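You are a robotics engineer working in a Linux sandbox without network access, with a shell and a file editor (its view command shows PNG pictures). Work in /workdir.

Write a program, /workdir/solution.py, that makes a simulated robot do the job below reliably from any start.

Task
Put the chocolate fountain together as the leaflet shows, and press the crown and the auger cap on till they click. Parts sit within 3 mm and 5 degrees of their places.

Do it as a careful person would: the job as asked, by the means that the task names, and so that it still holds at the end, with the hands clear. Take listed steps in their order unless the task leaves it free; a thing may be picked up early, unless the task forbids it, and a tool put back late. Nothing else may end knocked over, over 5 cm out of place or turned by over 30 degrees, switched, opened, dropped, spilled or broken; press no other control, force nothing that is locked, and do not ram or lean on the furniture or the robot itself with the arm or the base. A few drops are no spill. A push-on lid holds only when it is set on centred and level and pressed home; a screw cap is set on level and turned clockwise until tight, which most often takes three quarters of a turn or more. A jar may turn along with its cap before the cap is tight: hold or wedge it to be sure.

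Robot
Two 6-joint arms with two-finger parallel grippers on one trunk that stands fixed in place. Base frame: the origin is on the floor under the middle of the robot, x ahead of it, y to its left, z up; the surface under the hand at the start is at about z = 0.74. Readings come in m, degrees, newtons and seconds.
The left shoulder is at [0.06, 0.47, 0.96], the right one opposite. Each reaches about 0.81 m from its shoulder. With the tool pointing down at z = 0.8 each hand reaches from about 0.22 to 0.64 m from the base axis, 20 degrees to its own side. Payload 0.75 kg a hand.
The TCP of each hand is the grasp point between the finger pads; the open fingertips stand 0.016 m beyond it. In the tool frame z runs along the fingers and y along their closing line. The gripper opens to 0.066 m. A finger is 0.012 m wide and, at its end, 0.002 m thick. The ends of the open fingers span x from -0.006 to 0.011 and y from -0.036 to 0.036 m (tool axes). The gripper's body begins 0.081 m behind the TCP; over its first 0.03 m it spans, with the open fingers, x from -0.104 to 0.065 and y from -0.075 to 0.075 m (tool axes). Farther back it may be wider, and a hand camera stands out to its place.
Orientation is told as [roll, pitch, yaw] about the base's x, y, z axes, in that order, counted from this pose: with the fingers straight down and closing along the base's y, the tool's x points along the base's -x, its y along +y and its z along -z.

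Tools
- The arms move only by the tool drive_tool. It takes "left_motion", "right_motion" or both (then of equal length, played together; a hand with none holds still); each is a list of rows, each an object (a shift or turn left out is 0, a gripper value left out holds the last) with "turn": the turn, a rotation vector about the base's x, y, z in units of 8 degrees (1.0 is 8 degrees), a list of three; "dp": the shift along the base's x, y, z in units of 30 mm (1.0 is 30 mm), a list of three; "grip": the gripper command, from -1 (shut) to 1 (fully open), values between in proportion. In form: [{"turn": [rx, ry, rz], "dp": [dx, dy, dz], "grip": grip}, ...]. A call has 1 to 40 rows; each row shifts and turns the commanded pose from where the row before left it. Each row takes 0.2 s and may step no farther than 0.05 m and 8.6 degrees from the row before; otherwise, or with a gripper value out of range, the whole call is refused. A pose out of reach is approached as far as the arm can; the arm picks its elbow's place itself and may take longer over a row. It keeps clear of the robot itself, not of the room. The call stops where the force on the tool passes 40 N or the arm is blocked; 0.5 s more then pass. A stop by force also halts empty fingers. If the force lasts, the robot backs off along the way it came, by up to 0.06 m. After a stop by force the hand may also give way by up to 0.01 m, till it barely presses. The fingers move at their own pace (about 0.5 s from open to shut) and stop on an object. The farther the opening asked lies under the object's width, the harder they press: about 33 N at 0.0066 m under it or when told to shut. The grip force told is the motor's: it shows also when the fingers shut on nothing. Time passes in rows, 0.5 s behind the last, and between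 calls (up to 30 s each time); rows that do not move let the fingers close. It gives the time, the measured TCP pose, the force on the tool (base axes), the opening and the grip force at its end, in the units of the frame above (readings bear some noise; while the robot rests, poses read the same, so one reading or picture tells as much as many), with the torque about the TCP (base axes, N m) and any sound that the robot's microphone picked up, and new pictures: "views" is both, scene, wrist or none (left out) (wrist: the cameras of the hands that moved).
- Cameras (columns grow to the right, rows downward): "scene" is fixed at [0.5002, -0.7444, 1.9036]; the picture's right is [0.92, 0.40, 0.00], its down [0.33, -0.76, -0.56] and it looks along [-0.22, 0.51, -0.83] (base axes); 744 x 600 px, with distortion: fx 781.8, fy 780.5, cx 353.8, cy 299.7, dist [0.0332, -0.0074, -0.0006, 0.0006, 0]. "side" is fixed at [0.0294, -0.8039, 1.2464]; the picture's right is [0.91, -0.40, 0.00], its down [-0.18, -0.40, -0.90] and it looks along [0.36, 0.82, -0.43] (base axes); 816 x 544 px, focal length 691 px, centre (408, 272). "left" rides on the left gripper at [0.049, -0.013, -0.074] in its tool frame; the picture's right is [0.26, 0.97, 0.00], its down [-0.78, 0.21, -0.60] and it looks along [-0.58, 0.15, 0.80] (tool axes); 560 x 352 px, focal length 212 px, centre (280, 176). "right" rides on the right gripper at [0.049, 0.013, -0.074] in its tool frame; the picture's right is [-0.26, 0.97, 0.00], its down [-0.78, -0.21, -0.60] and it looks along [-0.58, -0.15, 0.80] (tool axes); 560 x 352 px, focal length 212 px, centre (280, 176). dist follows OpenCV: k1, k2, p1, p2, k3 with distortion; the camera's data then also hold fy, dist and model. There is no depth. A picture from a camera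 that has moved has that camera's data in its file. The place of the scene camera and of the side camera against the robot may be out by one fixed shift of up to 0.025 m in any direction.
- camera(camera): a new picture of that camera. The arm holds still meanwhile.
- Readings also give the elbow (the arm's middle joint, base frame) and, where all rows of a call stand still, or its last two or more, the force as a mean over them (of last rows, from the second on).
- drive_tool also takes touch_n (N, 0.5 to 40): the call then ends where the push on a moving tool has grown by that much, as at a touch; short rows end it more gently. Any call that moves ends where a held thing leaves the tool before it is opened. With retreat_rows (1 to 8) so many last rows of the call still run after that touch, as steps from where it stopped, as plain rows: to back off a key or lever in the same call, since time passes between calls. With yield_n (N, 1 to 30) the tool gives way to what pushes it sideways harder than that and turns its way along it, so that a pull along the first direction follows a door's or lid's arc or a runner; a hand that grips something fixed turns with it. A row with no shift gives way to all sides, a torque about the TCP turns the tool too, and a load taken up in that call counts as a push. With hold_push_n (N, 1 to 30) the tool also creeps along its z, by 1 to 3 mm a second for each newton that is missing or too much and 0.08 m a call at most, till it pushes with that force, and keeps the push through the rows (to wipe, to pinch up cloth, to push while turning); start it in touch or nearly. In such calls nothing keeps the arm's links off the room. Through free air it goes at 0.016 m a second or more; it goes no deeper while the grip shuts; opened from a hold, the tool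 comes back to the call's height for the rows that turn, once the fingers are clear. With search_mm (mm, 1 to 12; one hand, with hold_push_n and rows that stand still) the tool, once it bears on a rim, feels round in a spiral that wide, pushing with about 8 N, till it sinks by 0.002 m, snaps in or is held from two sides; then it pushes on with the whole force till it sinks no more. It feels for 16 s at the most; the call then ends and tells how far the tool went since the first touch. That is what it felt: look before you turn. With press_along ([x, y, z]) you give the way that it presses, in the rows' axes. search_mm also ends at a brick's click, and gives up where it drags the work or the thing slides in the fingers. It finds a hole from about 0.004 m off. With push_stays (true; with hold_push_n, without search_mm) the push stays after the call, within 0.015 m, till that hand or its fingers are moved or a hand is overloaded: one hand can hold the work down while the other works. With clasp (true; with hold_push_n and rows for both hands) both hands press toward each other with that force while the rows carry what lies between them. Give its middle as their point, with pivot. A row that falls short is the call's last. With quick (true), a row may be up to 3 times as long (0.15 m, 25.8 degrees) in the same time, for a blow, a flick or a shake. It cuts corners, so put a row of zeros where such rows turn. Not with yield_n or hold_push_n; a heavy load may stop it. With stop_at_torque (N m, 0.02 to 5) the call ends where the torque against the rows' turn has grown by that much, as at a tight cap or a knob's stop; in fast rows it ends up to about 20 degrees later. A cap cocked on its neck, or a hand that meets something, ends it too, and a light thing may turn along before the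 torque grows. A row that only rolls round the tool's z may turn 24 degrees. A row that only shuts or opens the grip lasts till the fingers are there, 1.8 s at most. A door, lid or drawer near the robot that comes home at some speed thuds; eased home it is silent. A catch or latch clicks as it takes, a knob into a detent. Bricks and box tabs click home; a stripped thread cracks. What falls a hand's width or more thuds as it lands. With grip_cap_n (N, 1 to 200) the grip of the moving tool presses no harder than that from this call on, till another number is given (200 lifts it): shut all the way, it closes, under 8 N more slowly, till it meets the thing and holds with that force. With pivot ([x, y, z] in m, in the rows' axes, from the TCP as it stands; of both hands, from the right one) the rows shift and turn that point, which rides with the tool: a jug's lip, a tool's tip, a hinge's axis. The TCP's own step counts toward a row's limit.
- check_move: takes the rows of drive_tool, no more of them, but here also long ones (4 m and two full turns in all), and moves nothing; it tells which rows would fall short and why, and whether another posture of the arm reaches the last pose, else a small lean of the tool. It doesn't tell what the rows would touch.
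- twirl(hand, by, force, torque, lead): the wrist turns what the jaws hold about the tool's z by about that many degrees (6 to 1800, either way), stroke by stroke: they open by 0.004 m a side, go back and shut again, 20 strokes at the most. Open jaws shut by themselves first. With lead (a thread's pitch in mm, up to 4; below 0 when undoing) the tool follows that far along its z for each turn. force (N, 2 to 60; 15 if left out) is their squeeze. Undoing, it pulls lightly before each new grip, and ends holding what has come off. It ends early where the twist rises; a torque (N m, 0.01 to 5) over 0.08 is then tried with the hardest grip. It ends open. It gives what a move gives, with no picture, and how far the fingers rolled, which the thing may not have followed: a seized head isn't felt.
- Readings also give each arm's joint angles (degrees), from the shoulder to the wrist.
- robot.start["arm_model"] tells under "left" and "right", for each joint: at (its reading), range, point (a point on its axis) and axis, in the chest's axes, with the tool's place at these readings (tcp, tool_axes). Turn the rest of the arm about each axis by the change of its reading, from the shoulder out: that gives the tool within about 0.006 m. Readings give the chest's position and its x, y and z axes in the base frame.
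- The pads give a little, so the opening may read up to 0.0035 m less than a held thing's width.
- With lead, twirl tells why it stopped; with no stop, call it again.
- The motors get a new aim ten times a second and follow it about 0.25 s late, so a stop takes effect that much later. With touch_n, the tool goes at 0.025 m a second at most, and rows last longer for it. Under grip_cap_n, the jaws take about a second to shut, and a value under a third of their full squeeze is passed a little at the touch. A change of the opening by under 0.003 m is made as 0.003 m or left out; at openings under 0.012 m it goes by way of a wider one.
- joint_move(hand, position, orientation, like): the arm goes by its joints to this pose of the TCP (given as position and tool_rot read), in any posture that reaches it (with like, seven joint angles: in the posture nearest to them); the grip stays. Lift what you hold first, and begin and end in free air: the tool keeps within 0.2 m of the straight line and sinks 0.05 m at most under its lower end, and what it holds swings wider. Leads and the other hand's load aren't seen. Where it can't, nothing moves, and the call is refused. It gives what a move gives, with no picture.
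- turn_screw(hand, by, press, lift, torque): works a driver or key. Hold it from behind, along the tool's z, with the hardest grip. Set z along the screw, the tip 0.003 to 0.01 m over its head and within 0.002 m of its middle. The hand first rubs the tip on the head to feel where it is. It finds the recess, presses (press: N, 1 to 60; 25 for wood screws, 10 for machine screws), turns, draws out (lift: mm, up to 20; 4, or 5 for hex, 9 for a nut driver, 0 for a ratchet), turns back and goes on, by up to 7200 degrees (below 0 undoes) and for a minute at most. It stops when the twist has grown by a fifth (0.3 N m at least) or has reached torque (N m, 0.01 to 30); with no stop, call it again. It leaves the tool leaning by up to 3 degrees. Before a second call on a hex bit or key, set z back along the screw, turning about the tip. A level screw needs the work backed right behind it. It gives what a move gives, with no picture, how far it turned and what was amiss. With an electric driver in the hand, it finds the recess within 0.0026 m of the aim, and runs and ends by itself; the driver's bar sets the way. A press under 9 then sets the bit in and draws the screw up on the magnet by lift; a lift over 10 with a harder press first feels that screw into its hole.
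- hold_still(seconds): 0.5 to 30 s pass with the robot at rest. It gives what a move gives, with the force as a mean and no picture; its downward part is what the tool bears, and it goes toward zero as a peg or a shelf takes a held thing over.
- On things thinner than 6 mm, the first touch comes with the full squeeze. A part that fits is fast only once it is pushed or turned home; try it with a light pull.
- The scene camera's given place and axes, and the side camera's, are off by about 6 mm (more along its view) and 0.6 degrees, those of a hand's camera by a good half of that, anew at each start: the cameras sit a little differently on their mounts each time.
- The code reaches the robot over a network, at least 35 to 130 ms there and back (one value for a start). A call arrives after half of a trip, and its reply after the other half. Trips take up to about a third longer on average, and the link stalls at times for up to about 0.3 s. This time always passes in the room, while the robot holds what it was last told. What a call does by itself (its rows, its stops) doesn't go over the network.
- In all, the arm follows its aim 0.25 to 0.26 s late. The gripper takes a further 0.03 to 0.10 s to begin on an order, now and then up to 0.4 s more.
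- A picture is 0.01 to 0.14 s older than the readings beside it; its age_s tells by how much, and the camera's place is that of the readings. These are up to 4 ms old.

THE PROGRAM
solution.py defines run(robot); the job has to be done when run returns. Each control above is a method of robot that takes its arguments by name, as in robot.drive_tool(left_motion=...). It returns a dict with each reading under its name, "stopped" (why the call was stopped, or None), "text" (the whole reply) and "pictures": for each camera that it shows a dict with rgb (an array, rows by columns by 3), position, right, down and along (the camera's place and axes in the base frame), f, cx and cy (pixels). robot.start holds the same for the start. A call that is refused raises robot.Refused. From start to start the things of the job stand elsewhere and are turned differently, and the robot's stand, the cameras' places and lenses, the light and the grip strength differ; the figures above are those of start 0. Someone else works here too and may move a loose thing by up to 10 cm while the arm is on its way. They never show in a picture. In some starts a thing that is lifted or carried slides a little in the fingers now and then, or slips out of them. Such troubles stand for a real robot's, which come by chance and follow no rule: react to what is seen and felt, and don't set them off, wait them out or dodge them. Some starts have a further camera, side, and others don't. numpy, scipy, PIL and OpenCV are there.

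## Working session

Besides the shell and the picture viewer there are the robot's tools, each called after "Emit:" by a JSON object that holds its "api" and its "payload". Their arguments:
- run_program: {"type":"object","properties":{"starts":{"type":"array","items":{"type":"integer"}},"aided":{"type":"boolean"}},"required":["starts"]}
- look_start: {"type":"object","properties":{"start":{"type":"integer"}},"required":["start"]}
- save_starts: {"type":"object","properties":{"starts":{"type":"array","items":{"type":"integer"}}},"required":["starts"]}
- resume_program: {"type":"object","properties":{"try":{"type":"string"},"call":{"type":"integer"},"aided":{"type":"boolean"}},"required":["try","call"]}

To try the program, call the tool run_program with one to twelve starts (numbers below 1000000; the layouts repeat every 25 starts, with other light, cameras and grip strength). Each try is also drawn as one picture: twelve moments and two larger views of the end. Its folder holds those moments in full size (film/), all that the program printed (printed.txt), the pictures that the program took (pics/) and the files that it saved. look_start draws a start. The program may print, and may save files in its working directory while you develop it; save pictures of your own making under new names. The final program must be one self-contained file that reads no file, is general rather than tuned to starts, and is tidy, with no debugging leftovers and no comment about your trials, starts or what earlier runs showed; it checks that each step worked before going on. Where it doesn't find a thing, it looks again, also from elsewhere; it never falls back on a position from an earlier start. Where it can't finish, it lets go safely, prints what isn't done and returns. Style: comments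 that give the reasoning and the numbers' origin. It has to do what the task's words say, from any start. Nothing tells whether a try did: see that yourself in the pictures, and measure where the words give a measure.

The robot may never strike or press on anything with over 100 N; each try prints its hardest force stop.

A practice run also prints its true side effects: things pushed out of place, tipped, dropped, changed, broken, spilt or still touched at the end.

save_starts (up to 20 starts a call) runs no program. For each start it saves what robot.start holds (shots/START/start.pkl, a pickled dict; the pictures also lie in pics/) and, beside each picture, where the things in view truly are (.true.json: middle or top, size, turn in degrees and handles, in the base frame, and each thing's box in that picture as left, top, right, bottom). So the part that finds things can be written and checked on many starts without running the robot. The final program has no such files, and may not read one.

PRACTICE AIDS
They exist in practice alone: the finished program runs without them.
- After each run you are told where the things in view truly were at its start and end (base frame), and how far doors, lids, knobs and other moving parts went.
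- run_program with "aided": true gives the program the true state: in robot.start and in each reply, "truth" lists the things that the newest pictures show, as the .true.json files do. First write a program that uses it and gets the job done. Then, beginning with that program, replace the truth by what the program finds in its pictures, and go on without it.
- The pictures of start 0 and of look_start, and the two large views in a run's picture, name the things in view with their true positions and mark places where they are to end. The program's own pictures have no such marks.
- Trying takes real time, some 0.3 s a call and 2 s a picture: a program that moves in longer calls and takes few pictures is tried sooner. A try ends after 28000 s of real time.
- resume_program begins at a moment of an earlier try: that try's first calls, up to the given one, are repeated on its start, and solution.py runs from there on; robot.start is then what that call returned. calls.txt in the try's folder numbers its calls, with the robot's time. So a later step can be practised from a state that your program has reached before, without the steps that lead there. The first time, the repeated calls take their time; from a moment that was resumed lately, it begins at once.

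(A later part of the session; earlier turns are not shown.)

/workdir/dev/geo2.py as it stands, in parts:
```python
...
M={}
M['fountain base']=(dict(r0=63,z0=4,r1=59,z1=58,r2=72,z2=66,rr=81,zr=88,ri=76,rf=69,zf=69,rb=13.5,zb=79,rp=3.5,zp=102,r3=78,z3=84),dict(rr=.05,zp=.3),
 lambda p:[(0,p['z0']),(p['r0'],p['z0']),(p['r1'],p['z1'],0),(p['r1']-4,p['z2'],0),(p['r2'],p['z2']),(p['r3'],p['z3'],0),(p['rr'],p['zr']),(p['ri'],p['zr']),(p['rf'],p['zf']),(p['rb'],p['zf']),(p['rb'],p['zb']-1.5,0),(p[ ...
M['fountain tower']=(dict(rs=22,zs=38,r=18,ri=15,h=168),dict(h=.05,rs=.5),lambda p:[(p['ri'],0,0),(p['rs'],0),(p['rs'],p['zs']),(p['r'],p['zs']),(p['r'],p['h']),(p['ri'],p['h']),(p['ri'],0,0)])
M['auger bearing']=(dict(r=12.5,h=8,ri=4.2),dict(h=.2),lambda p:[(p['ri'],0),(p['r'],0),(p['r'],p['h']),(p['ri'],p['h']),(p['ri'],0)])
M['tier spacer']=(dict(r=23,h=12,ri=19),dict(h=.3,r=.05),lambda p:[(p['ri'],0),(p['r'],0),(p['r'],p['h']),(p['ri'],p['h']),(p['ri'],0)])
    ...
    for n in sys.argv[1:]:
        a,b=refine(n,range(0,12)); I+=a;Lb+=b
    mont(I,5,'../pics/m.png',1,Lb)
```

View /workdir/pics/m.png

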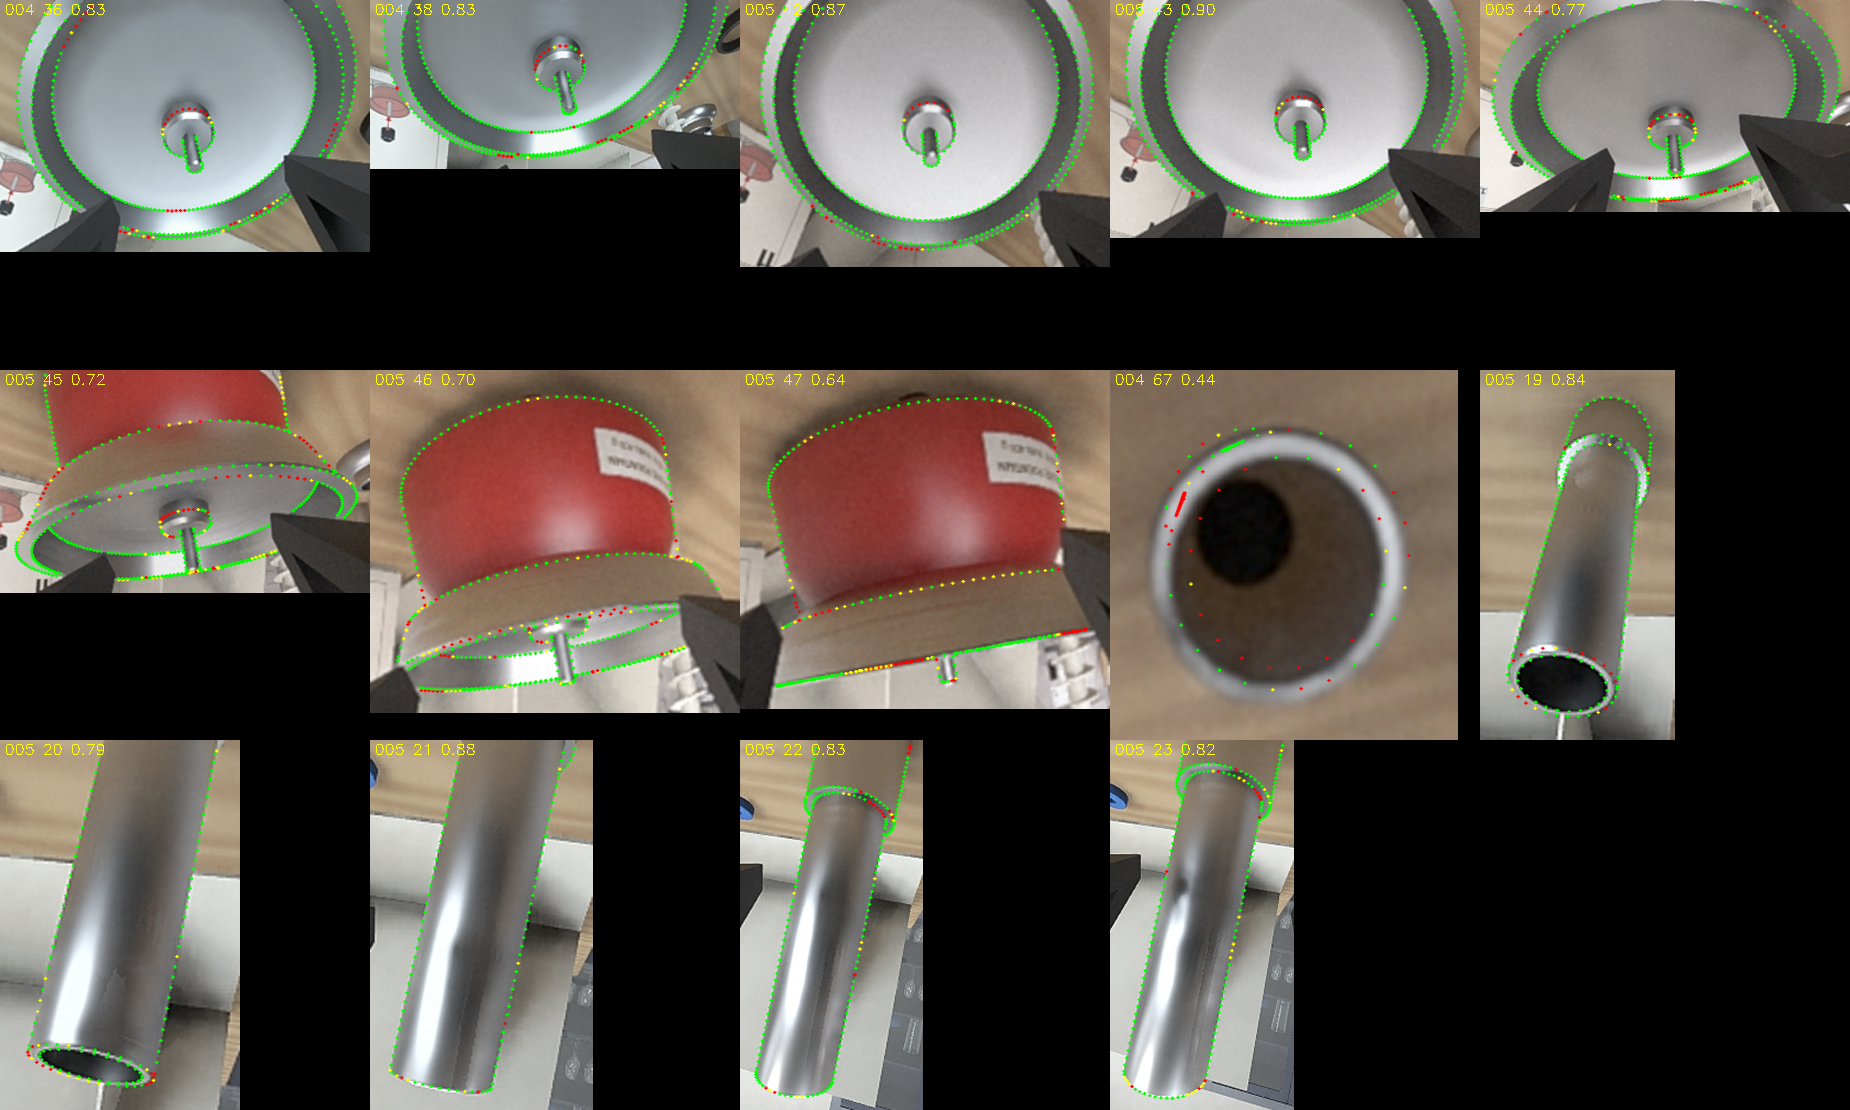

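```bash
cd /workdir/dev; python3 - <<'E'
s=open('geo2.py').read()
s=s.replace("dict(r0=63,z0=4,r1=59,z1=58,r2=72,z2=66,rr=81,zr=88,ri=76,rf=69,zf=69,rb=13.5,zb=79,rp=3.5,zp=102,r3=78,z3=84)","dict(r0=64,z0=8,r1=61,z1=58,r2=70.6,z2=68.5,rr=81,zr=90,ri=76,rf=70,zf=72,rb=14.3,zb=78,zb0=68,rp=4,zp=102,r3=77.3,z3=83.8)").replace("(p['rb'],p['zf'])","(p['rb'],p['zb0'])")
s=s.replace("dict(rs=22,zs=38,r=18,ri=15,h=168)","dict(rs=22,zs=40,r=18.2,rt=17.2,ri=15,h=168)").replace("(p['r'],p['h']),(p['ri'],p['h']),(p['ri'],0,0)])\nM['auger b","(p['r'],p['h']-1.5,0),(p['rt'],p['h']),(p['ri'],p['h']),(p['ri'],0,0)])\nM['auger b")
s=s.replace("range(0,12)","range(0,8)")
open('geo2.py','w').write(s)
E
(python3 geo2.py 'fountain base' 'fountain tower' > /tmp/o1 &) ; sleep 5; python3 geo2.py 'auger bearing' 'tier spacer' 'auger cap' 'fountain crown' 'large tier' 'medium tier' 'small tier' 'fountain auger'; cat /tmp/o1; python3 -c "
import cv2;i=cv2.imread('../pics/m.png');cv2.imwrite('../pics/m.png',cv2.resize(i,None,fx=.8,fy=.8,interpolation=cv2.INTER_AREA))"
```

```text
auger bearing {'r': 13.24, 'h': 7.76, 'ri': 4.39} [0.13 0.15 0.09] ['005 27 0.85', '005 28 0.79']
tier spacer {'r': 23.02, 'h': 11.06, 'ri': 18.88} [0.04 0.11 0.07] ['004 63 0.82', '004 64 0.87']
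auger cap {'r': 8.94, 'h': 19.98, 'z1': 15.24, 'r1': 6.0} [0.09 0.05 0.37 0.09] ['004 48 0.86', '004 50 0.89', '005 5 0.99', '005 6 0.99', '005 7 0.99', '005 8 0.99', '005 9 0.99', '005 58 0.90', '005 59 0.86']
fountain crown {'r0': 22.55, 'z1': 12.35, 'r1': 22.51, 'r': 26.01, 'h': 22.13, 'ri': 26.21, 'rf': 21.15, 'zf': 13.93, 'rh': 3.59} [0.14 0.92 0.26 0.05 0.16 0.11 0.1  0.18 0.09] ['004 53 0.67', '004 55 0.75', '005 54 0.71', '005 55 0.77']
large tier {'R': 56.02, 'rc': 22.96, 'zc': 16.3, 'ri': 18.7, 'h': 29.91, 'ra': 53.58, 'rb': 46.7, 'zd': 15.71} [0.05 0.06 0.16 0.07 0.13 0.15 0.35 4.  ] ['004 41 0.45', '004 43 0.78', '004 45 0.77', '005 50 0.75', '005 51 0.76']
medium tier {'R': 46.02, 'rc': 22.94, 'zc': 16.21, 'ri': 18.75, 'h': 29.81, 'ra': 44.41, 'rb': 39.36, 'zd': 16.2} [0.05 0.08 0.22 0.09 0.17 0.18 0.38 1.56] ['004 60 0.72']
small tier {'R': 36.01, 'rc': 22.8, 'zc': 15.94, 'ri': 18.85, 'h': 30.03, 'ra': 35.15, 'rb': 32.16, 'zd': 16.38} [0.05 0.08 0.16 0.09 0.15 0.15 0.21 0.37] ['005 38 0.78', '005 39 0.79']
fountain auger {'rf': 10.6, 'zf': 20.01, 'rc': 6.13, 'zc': 144.54, 'rs': 2.57, 'h': 178.0} [0.28 0.42 0.07 0.34 0.1  0.05] ['004 70 0.34', '005 31 0.43', '005 33 0.49', '005 34 0.33', '005 35 0.28', '005 39 0.43']
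fountain base {'r0': 63.91, 'z0': 7.89, 'r1': 61.05, 'z1': 58.1, 'r2': 70.44, 'z2': 68.55, 'rr': 81.02, 'zr': 90.18, 'ri': 75.9, 'rf': 70.02, 'zf': 72.26, 'rb': 14.5, 'zb': 77.86, 'zb0': 66.1, 'rp': 3.87, 'zp': 102.17, 'r3': 77.17, 'z3': 83.7} [0.12 0.36 0.31 3.96 0.19 0.36 0.05 0.32 0.06 0.07 0.33 0.08 0.35 0.36 0.06 0.29 1.25 2.5 ] ['004 36 0.86', '004 38 0.86', '005 42 0.89', '005 43 0.93', '005 44 0.80', '005 45 0.74', '005 46 0.70', '005 47 0.65']
fountain tower {'rs': 21.91, 'zs': 39.99, 'r': 18.12, 'rt': 14.77, 'ri': 14.77, 'h': 168.01} [0.06 0.16 0.04 0.11 0.11 0.05] ['004 67 0.71', '005 19 0.90', '005 20 0.93', '005 21 0.88', '005 22 0.85', '005 23 0.84']
```

View /workdir/pics/m.png

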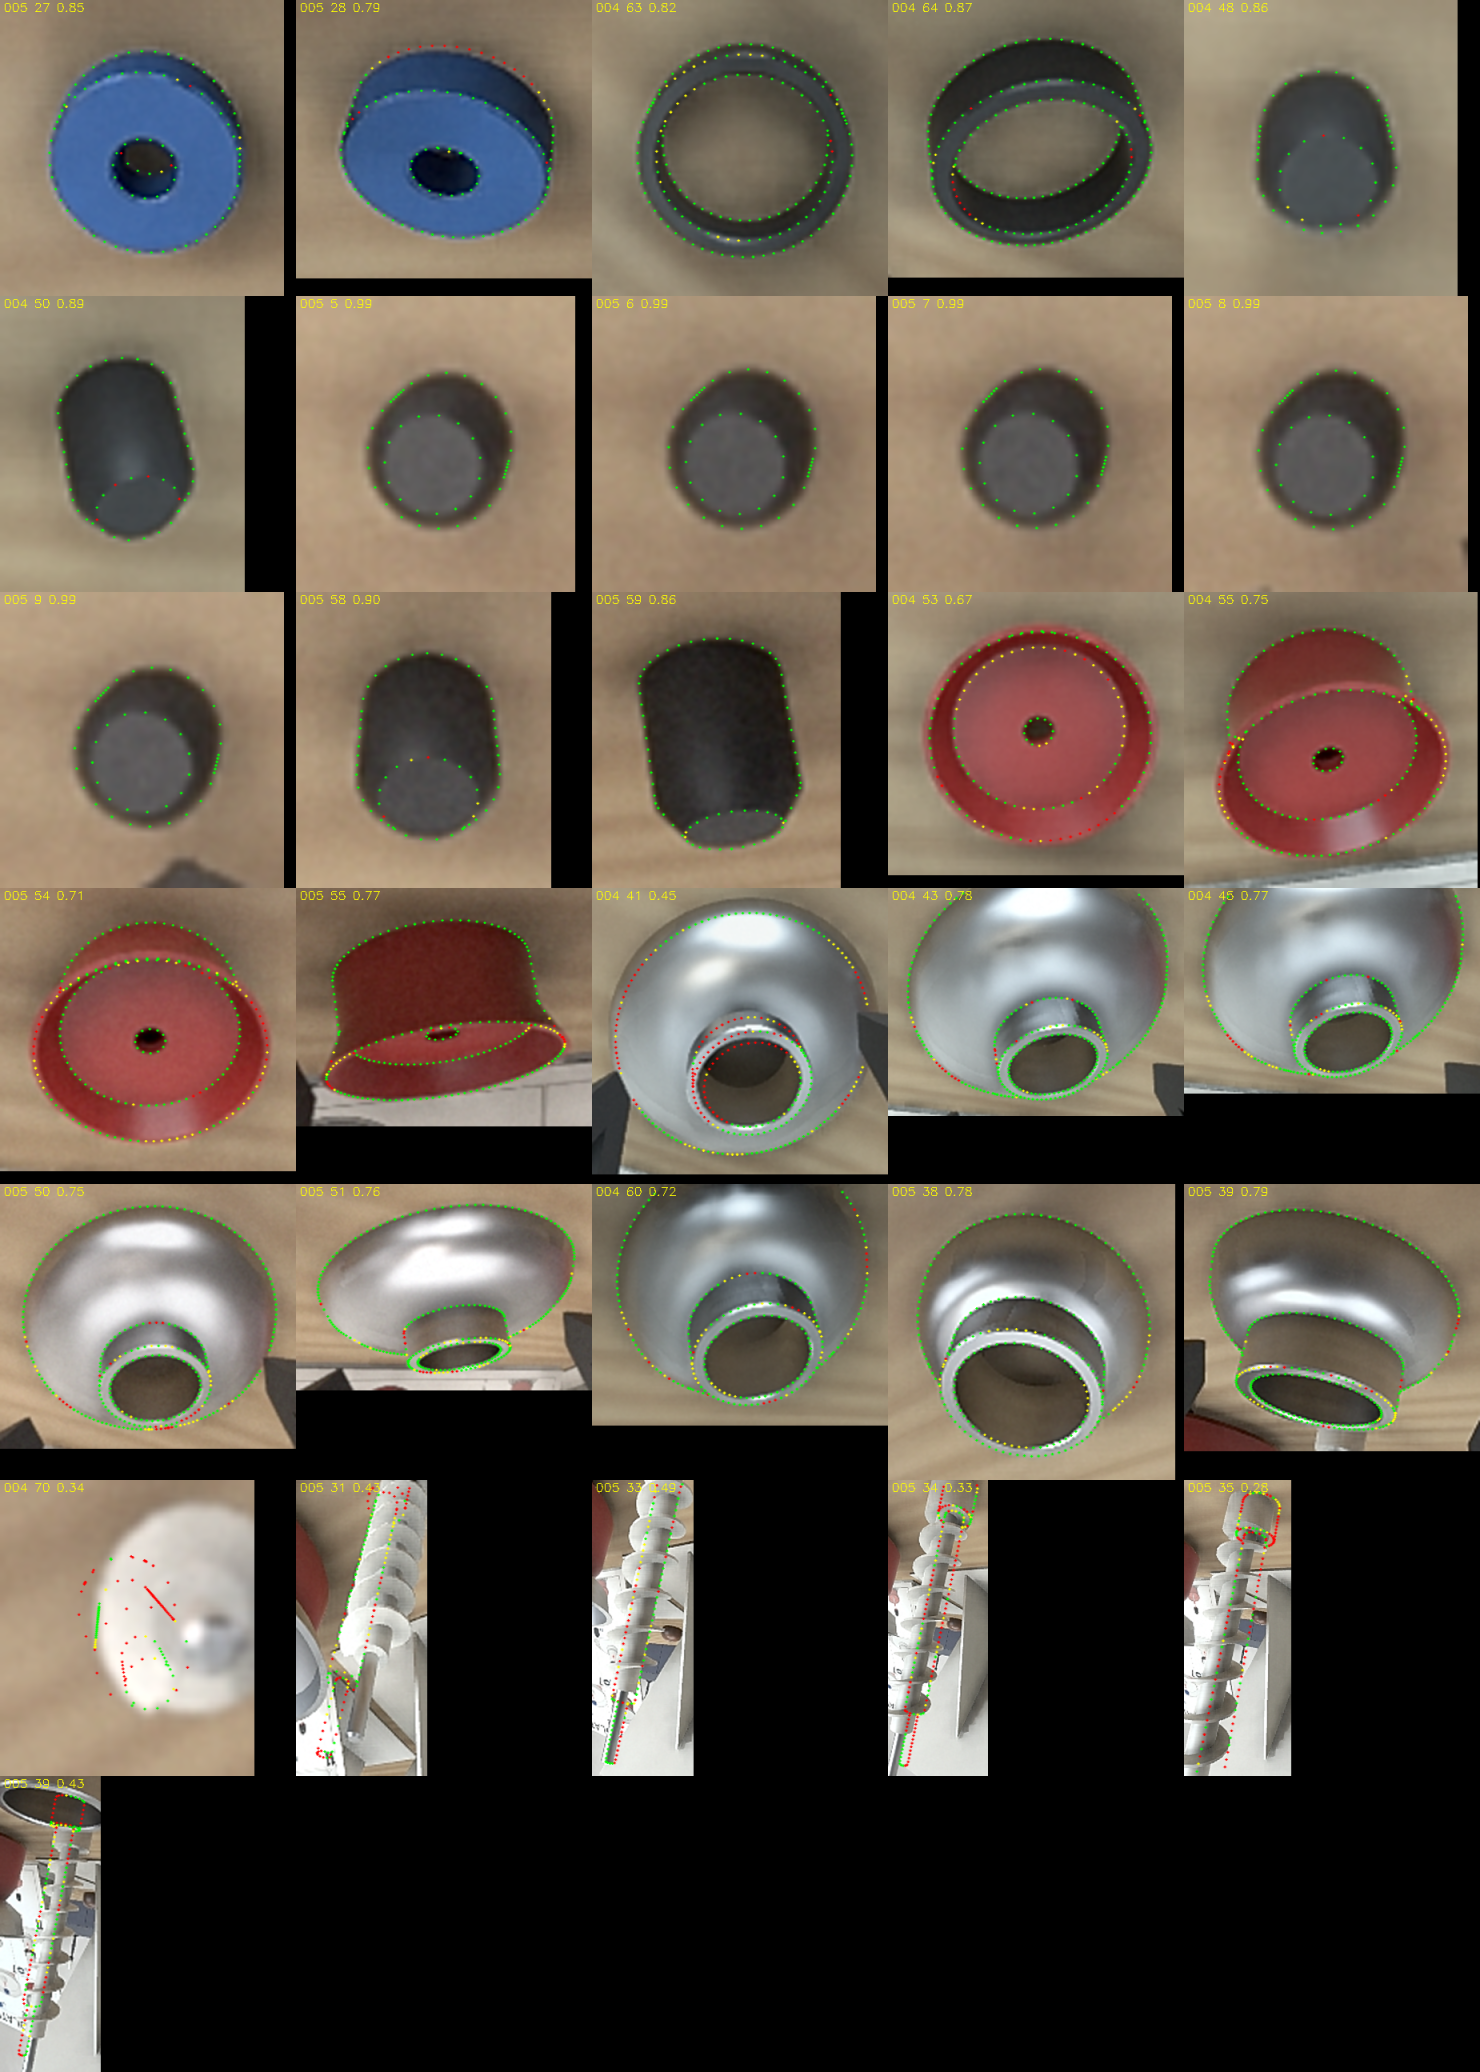

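```bash
cd /workdir; ls; ls src dev runs; wc -l src/* dev/*.py; cat src/a_head.py src/b_fit.py
```

```text
dev
pics
runs
shots
solution.py
src
start0
truth.txt
dev:
e1.py
e2.py
explib.py
fing0.py
fing1.py
fing2.py
fing3.py
fing4.py
geo.py
geo2.py
mont.py
vis.py
z1.py
zoom.py

runs:
003_start1
004_start0
005_start2

src:
a_head.py
b_fit.py
c_model.py
   36 src/a_head.py
  323 src/b_fit.py
   24 src/c_model.py
   35 dev/e1.py
   55 dev/e2.py
   86 dev/explib.py
   15 dev/fing0.py
   10 dev/fing1.py
   20 dev/fing2.py
   49 dev/fing3.py
   14 dev/fing4.py
   36 dev/geo.py
   51 dev/geo2.py
   13 dev/mont.py
   52 dev/vis.py
    9 dev/z1.py
   16 dev/zoom.py
  844 total
import cv2
import numpy as np
from scipy.linalg import block_diag
from scipy.spatial import ConvexHull
from scipy.spatial.transform import Rotation

MM = 1e-3
DEG = np.pi / 180
UP = np.array([0.0, 0.0, 1.0])


def unit(v):
    return v / np.linalg.norm(v, axis=-1, keepdims=True)


def rot(vector):
    """Rotation matrix of a rotation vector."""
    return cv2.Rodrigues(np.asarray(vector, float))[0]


def rotvec(matrix):
    return Rotation.from_matrix(matrix).as_rotvec()


def rot_x(a):
    return rot([a, 0, 0])


def rot_y(a):
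    return rot([0, a, 0])


def rot_z(a):
    return rot([0, 0, a])


# ---------------------------------------------------------------------------
# Fitting shapes to pictures
# ---------------------------------------------------------------------------

class Frame:
    """A pose relative to a parent frame (or the world) that a fit may move.

    `spread` says how far: six standard deviations (shift, then turn, in the
    parent's axes) or their covariance.  Without it the frame stays as it is.
    """

    def __init__(self, R=None, t=(0, 0, 0), parent=None, spread=None, shape=None):
        self.R = np.eye(3) if R is None else np.array(R, float)
        self.t = np.array(t, float)
        self.parent, self.shape = parent, shape
        self.expect(spread)

    def expect(self, spread):
        """Take the present pose as the expected one."""
        self.R0, self.t0, self.cov = self.R.copy(), self.t.copy(), None
        self.weight = None
        if spread is not None:
            spread = np.asarray(spread, float)
            self.cov = np.diag(spread ** 2) if spread.ndim == 1 else spread
            self.weight = np.linalg.inv(self.cov + 1e-14 * np.eye(6))

    def offset(self):
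        return np.r_[self.t - self.t0, rotvec(self.R @ self.R0.T)]

    def world(self):
        if self.parent is None:
            return self.R, self.t
        R, t = self.parent.world()
        return R @ self.R, R @ self.t + t

    def chain(self):
        return [self] + (self.parent.chain() if self.parent else [])


class Turned:
    """A solid of revolution about z.

    The profile lists (radius, height) in mm, up the outside and down the
    inside.  A third entry of 0 marks a corner that shows no line of its own.
    """

    def __init__(self, profile):
        self.rz = np.array([p[:2] for p in profile], float) * MM
        self.sharp = np.array([len(p) < 3 for p in profile])
        self.prepare()

    def prepare(self):
        self.side = np.diff(self.rz, axis=0)
        self.normal = unit(np.c_[self.side[:, 1], -self.side[:, 0]])
        self.radius, self.height = self.rz.max(axis=0)

    def edges(self, eye, step):
        """Points and tangents of the rims and outlines that face the eye, and their place on the profile."""
        rho, bearing = np.hypot(eye[0], eye[1]), np.arctan2(eye[1], eye[0])
        r, z = self.rz.T
        last = len(self.side) - 1
        count = np.where(r > 0, np.clip(2 * np.pi * r / step, 12, 140), 0).astype(int)
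        corner = np.repeat(np.arange(len(r)), count)
        phi = np.concatenate([np.arange(n) * 2 * np.pi / max(n, 1) for n in count])
        to_eye = np.c_[rho * np.cos(phi) - r[corner], eye[2] - z[corner]]
        before = (self.normal[np.clip(corner - 1, 0, last)] * to_eye).sum(1) > 0
        after = (self.normal[np.clip(corner, 0, last)] * to_eye).sum(1) > 0
        keep = (before != after) | (self.sharp[corner] & before)
        rims = keep.sum()
        where, phi = [corner[keep].astype(float)], [phi[keep]]
        for i, (n_r, n_z) in enumerate(self.normal):
            if n_r > 0.05:
                grazing = (r[i] - n_z / n_r * (eye[2] - z[i])) / max(rho, 1e-6)
                if abs(grazing) < 1:
                    n = int(np.clip(np.linalg.norm(self.side[i]) / step, 1, 40))
                    where.append(np.tile(i + (np.arange(n) + 0.5) / n, 2))
                    phi.append(np.repeat([np.arccos(grazing), -np.arccos(grazing)], n))
        where, phi = np.concatenate(where), np.concatenate(phi) + bearing
        index = np.arange(len(r))
        c, s, radius = np.cos(phi), np.sin(phi), np.interp(where, index, r)
        points = np.c_[radius * c, radius * s, np.interp(where, index, z)]
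        side = self.side[np.minimum(where.astype(int), last)]
        tangents = unit(np.c_[side[:, 0] * c, side[:, 0] * s, side[:, 1]])
        tangents[:rims] = np.c_[-s, c, 0 * c][:rims]
        return points, tangents, where

    def hides(self, eye, points, margin=1.5 * MM):
        """Whether the way from the eye to each point meets the surface."""
        ray = points - eye
        end = (1 - margin / np.linalg.norm(ray, axis=1))[:, None]
        n_r, n_z = self.normal.T
        k0 = (self.normal * self.rz[:-1]).sum(1) - n_z * eye[2]
        k1 = -n_z * ray[:, 2:]
        flat_a, flat_b = (ray[:, :2] ** 2).sum(1)[:, None], (ray[:, :2] @ eye[:2])[:, None]
        flat_c = eye[:2] @ eye[:2]
        a = n_r ** 2 * flat_a - k1 ** 2
        b = n_r ** 2 * flat_b - k0 * k1
        disc = b * b - a * (n_r ** 2 * flat_c - k0 ** 2)
        disc = np.where(abs(n_r) < 1e-9, 0, disc)
        root = np.sqrt(np.maximum(disc, 0))
        a = np.where(abs(a) < 1e-18, 1e-18, a)
        hit = np.zeros(len(points), bool)
        for s in ((-b - root) / a, (-b + root) / a):
            d_r = np.sqrt(np.maximum(flat_c + s * (2 * flat_b + s * flat_a), 0)) - self.rz[:-1, 0]
            d_z = eye[2] + s * ray[:, 2:] - self.rz[:-1, 1]
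            along = (d_r * self.side[:, 0] + d_z * self.side[:, 1]) / (self.side ** 2).sum(1)
            on_cone = abs(d_r * n_r + d_z * n_z) < 1e-5
            hit |= ((disc >= 0) & (s > 0) & (s < end) & (along >= 0) & (along <= 1) & on_cone).any(1)
        return hit


class Block:
    """A convex solid that hides what lies behind it, with some straight edges to fit."""

    def __init__(self, corners, lines=()):
        self.corners = np.array(corners, float) * MM
        self.planes = ConvexHull(self.corners).equations
        self.lines = np.array(lines, float).reshape(-1, 2, 3) * MM

    def edges(self, eye, step):
        points, tangents, where = [np.zeros((0, 3))], [np.zeros((0, 3))], [np.zeros(0)]
        for i, (a, b) in enumerate(self.lines):
            share = np.linspace(0.12, 0.88, int(np.clip(np.linalg.norm(b - a) / step, 8, 30)))
            points.append(a + share[:, None] * (b - a))
            tangents.append(np.tile(unit(b - a), (len(share), 1)))
            where.append(i + share)
        return np.vstack(points), np.vstack(tangents), np.concatenate(where)

    def hides(self, eye, points, margin=0.5 * MM):
        """Whether the way from the eye to each point passes within the margin of the solid."""
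        outside = self.planes[:, :3] @ eye + self.planes[:, 3] - margin
        rate = (points - eye) @ self.planes[:, :3].T
        cross = -outside / np.where(abs(rate) < 1e-12, 1e-12, rate)
        enter = np.where(rate < 0, cross, 0).max(1)
        leave = np.where(rate >= 0, cross, 1).min(1)
        return np.maximum(enter, 0) < np.minimum(leave, 1)


class View:
    """A picture and the frame of its camera (x right, y down, z along the view)."""

    def __init__(self, picture, frame=None):
        self.rgb = np.asarray(picture["rgb"], np.float32) / 255
        self.focal = np.array([picture["f"], picture.get("fy", picture["f"])], float)
        self.centre = np.array([picture["cx"], picture["cy"]], float) - 0.5   # pixel centres are whole numbers
        self.dist = picture.get("dist")
        axes = np.array([picture[k] for k in ("right", "down", "along")], float).T
        self.frame = frame or Frame(Rotation.from_matrix(axes).as_matrix(), picture["position"])
        self.size = np.array(self.rgb.shape[1::-1])
        self.cache = {}

    def project(self, points):
        """Pixels of world points; what is behind the camera lands far outside."""
        R, t = self.frame.world()
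        local = (points - t) @ R
        xy = local[..., :2] / np.maximum(local[..., 2:], 1e-3)
        if self.dist is not None:
            square = np.minimum((xy ** 2).sum(-1, keepdims=True), 1)
            xy = xy * (1 + square * (self.dist[0] + square * self.dist[1]))
        return np.where(local[..., 2:] > 0.01, xy * self.focal + self.centre, -1e4)

    def inside(self, pixels, border=2):
        return ((pixels >= border) & (pixels <= self.size - 1 - border)).all(-1)

    def sample(self, pixels, image=None):
        """Colours (or the values of another image of this size) at an array of pixels."""
        image = self.rgb if image is None else image
        flat = np.asarray(pixels, np.float32).reshape(-1, 2)
        grid = np.resize(flat, (len(flat) // 1024 + 1, 1024, 2))
        values = cv2.remap(image, grid, None, cv2.INTER_LINEAR, borderMode=cv2.BORDER_REPLICATE)
        return values.reshape((-1,) + image.shape[2:])[:len(flat)].reshape(pixels.shape[:-1] + image.shape[2:])

    def gradients(self, blur):
        """Products of the colour gradients (xx, xy, yy), relative to the brightness."""
        if blur not in self.cache:
            smooth = cv2.GaussianBlur(self.rgb, (0, 0), blur)
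            level = 0.25 + smooth.mean(2, keepdims=True)
            x, y = (cv2.Sobel(smooth, -1, i, 1 - i, scale=1 / 8) / level for i in (1, 0))
            self.cache[blur] = np.dstack([(x * x).mean(2), (x * y).mean(2), (y * y).mean(2)])
        return self.cache[blur]

    def outline(self, body, others, spacing=3.0):
        """The edge points of a body that this view shows: world points, pixels, pixel normals, places."""
        R, t = body.world()
        eye = self.frame.world()[1]
        step = spacing * np.linalg.norm(eye - t) / self.focal[0]
        points, tangents, where = body.shape.edges(R.T @ (eye - t), step)
        points, tangents = points @ R.T + t, tangents @ R.T
        keep = np.flatnonzero(self.inside(self.project(points), 3))
        for other in others:
            if len(keep) and not (other is body and isinstance(body.shape, Block)):
                R, t = other.world()
                keep = keep[~other.shape.hides(R.T @ (eye - t), (points[keep] - t) @ R)]
        points, pixels = points[keep], self.project(points[keep])
        along = unit(self.project(points + 1e-5 * tangents[keep]) - pixels + 1e-12)
        return points, pixels, np.c_[along[:, 1], -along[:, 0]], where[keep]

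    def contrast(self, pixels, normals, reach):
        """How fast the colour changes across each edge, every half pixel from -reach to reach."""
        offsets = np.arange(-2 * reach - 5, 2 * reach + 6) / 2
        lines = pixels[:, None] + offsets[:, None] * normals[:, None]
        sideways = 1.2 * np.c_[-normals[:, 1], normals[:, 0]][:, None]
        colour = sum(self.sample(lines + k * sideways) for k in (-1, 0, 1)) / 3
        slope = (3 * (colour[:, 4:-2] - colour[:, 2:-4]) + 2.5 * (colour[:, 5:-1] - colour[:, 1:-5])
                 + (colour[:, 6:] - colour[:, :-6])) / 11
        # Relative to the brightness, so that edges in the shade count as much as those in the light.
        level = 0.25 + colour.mean(axis=(1, 2))[:, None]
        return offsets[3:-3], np.sqrt((slope ** 2).mean(2)) / level

    def nearest_edges(self, pixels, normals, reach):
        """For each point the offset of the likeliest picture edge, and how clear it is (0 to 1)."""
        offsets, contrast = self.contrast(pixels, normals, int(np.ceil(reach)))
        before, middle, after = contrast[:, :-2], contrast[:, 1:-1], contrast[:, 2:]
        peak = (middle >= before) & (middle > after)
        merit = peak * np.sqrt(middle) * np.exp(-(offsets[1:-1] / reach) ** 2)
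        best = np.arange(len(pixels)), merit.argmax(1)
        a, b, c = before[best], middle[best], after[best]
        offset = offsets[1:-1][best[1]] + 0.25 * (a - c) / np.minimum(a - 2 * b + c, -1e-9) * peak[best]
        # Grain and wood figure stay under 0.012; from 0.04 on an edge is beyond doubt.
        return offset, peak[best] * np.clip((b - 0.012) / 0.028, 0, 1)


def best_shift(views, body, others, shifts, blur=1.2):
    """The one of these world shifts that lays the body's edges best on the views' edges, and how well."""
    total, count = np.zeros(len(shifts)), 0
    for view in views:
        points, _, normals, _ = view.outline(body, [body] + list(others), spacing=4.0)
        if len(points):
            pixels = view.project(points + shifts[:, None])
            xx, xy, yy = np.moveaxis(view.sample(pixels, view.gradients(blur)), -1, 0)
            n_x, n_y = normals.T
            across = np.sqrt(np.maximum(xx * n_x ** 2 + 2 * xy * n_x * n_y + yy * n_y ** 2, 0))
            along = np.sqrt(np.maximum(xx + yy - across ** 2, 0))
            clear = np.maximum(across - 1.5 * along, 0)   # an edge that runs another way doesn't count
            total += (view.inside(pixels) * clear / (clear + 0.04 / blur)).sum(1)
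            count += len(points)
    best = total.argmax()
    return shifts[best], total[best] / max(count, 1)


def lattice(*axes):
    """All combinations of steps along some axes, each given as (direction, half width, step)."""
    shifts = np.zeros((1, 3))
    for direction, half, step in axes:
        n = int(round(half / step))
        shifts = (shifts[:, None] + np.outer(np.arange(-n, n + 1) * step, direction)).reshape(-1, 3)
    return shifts


class Fit:
    """Moves the free frames until the bodies' edges lie on the edges in the views.

    `reaches` are the search widths in pixels, from coarse to fine; `blocks`
    are further bodies that only hide things.
    """

    PIXEL_NOISE = 1.0   # neighbouring points share their errors, so more than one point's own scatter

    def __init__(self, views, bodies, blocks=(), reaches=(6, 4, 3, 2, 1.5, 1.5)):
        self.views, self.bodies, self.blocks = views, list(bodies), list(blocks)
        self.free = []
        for frame in [f for end in self.bodies + [v.frame for v in views] for f in end.chain()]:
            if frame.weight is not None and frame not in self.free:
                self.free.append(frame)
        for reach in reaches:
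            self.match(reach)
            self.solve(reach)

    def match(self, reach):
        self.matches = []
        for view in self.views:
            for body in self.bodies:
                points, pixels, normals, where = view.outline(body, self.bodies + self.blocks)
                if len(points):
                    offset, clear = view.nearest_edges(pixels, normals, reach)
                    self.matches.append(dict(view=view, body=body, points=points, pixels=pixels, normals=normals,
                                             where=where, offset=offset, clear=clear))

    def jacobian(self, match):
        """Pixels that each edge point moves along its normal per unit of each free pose value."""
        view, points = match["view"], match["points"]
        R, t = view.frame.world()
        local, n = (points - t) @ R, match["normals"] * view.focal
        slope = np.c_[n, -(n * local[:, :2]).sum(1) / local[:, 2]] / local[:, 2:] @ R.T
        match["slope"] = slope
        J = np.zeros((len(points), 6 * len(self.free)))
        for i, frame in enumerate(self.free):
            sign = (frame in match["body"].chain()) - (frame in view.frame.chain())
            if sign:
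                axes = frame.parent.world()[0] if frame.parent else np.eye(3)
                J[:, 6 * i:6 * i + 6] = sign * np.c_[slope @ axes, np.cross(points - frame.world()[1], slope) @ axes]
        return J

    def solve(self, reach):
        prior = block_diag(*[f.weight for f in self.free])
        pull = -prior @ np.concatenate([f.offset() for f in self.free])
        J = np.vstack([np.zeros((0, len(pull)))] + [self.jacobian(m) for m in self.matches])
        offset = np.concatenate([[]] + [m["offset"] for m in self.matches])
        clear = np.concatenate([[]] + [m["clear"] for m in self.matches])
        step = np.zeros(len(pull))
        for width in (0.7, 0.45, 0.3, 0.3):
            weight = clear / (1 + ((offset - J @ step) / (width * reach)) ** 2) ** 2 / self.PIXEL_NOISE ** 2
            normal = prior + J.T @ (weight[:, None] * J)
            step = np.linalg.solve(normal, pull + J.T @ (weight * offset))
        self.cov = np.linalg.inv(normal)
        rest = offset - J @ step
        for m in self.matches:
            m["rest"], rest = rest[:len(m["offset"])], rest[len(m["offset"]):]
        for i, frame in enumerate(self.free):
            frame.t = frame.t + step[6 * i:6 * i + 3]
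            frame.R = rot(step[6 * i + 3:6 * i + 6]) @ frame.R

    def spread(self, frame):
        i = 6 * self.free.index(frame)
        return self.cov[i:i + 6, i:i + 6]

    def support(self, body=None, view=None):
        """How many edge points found their edge, and their share of those in view."""
        chosen = [m for m in self.matches if body in (None, m["body"]) and view in (None, m["view"])]
        found = sum((m["clear"] * np.exp(-(m["rest"] / 0.8) ** 2)).sum() for m in chosen)
        return found, found / max(1, sum(len(m["rest"]) for m in chosen))
```

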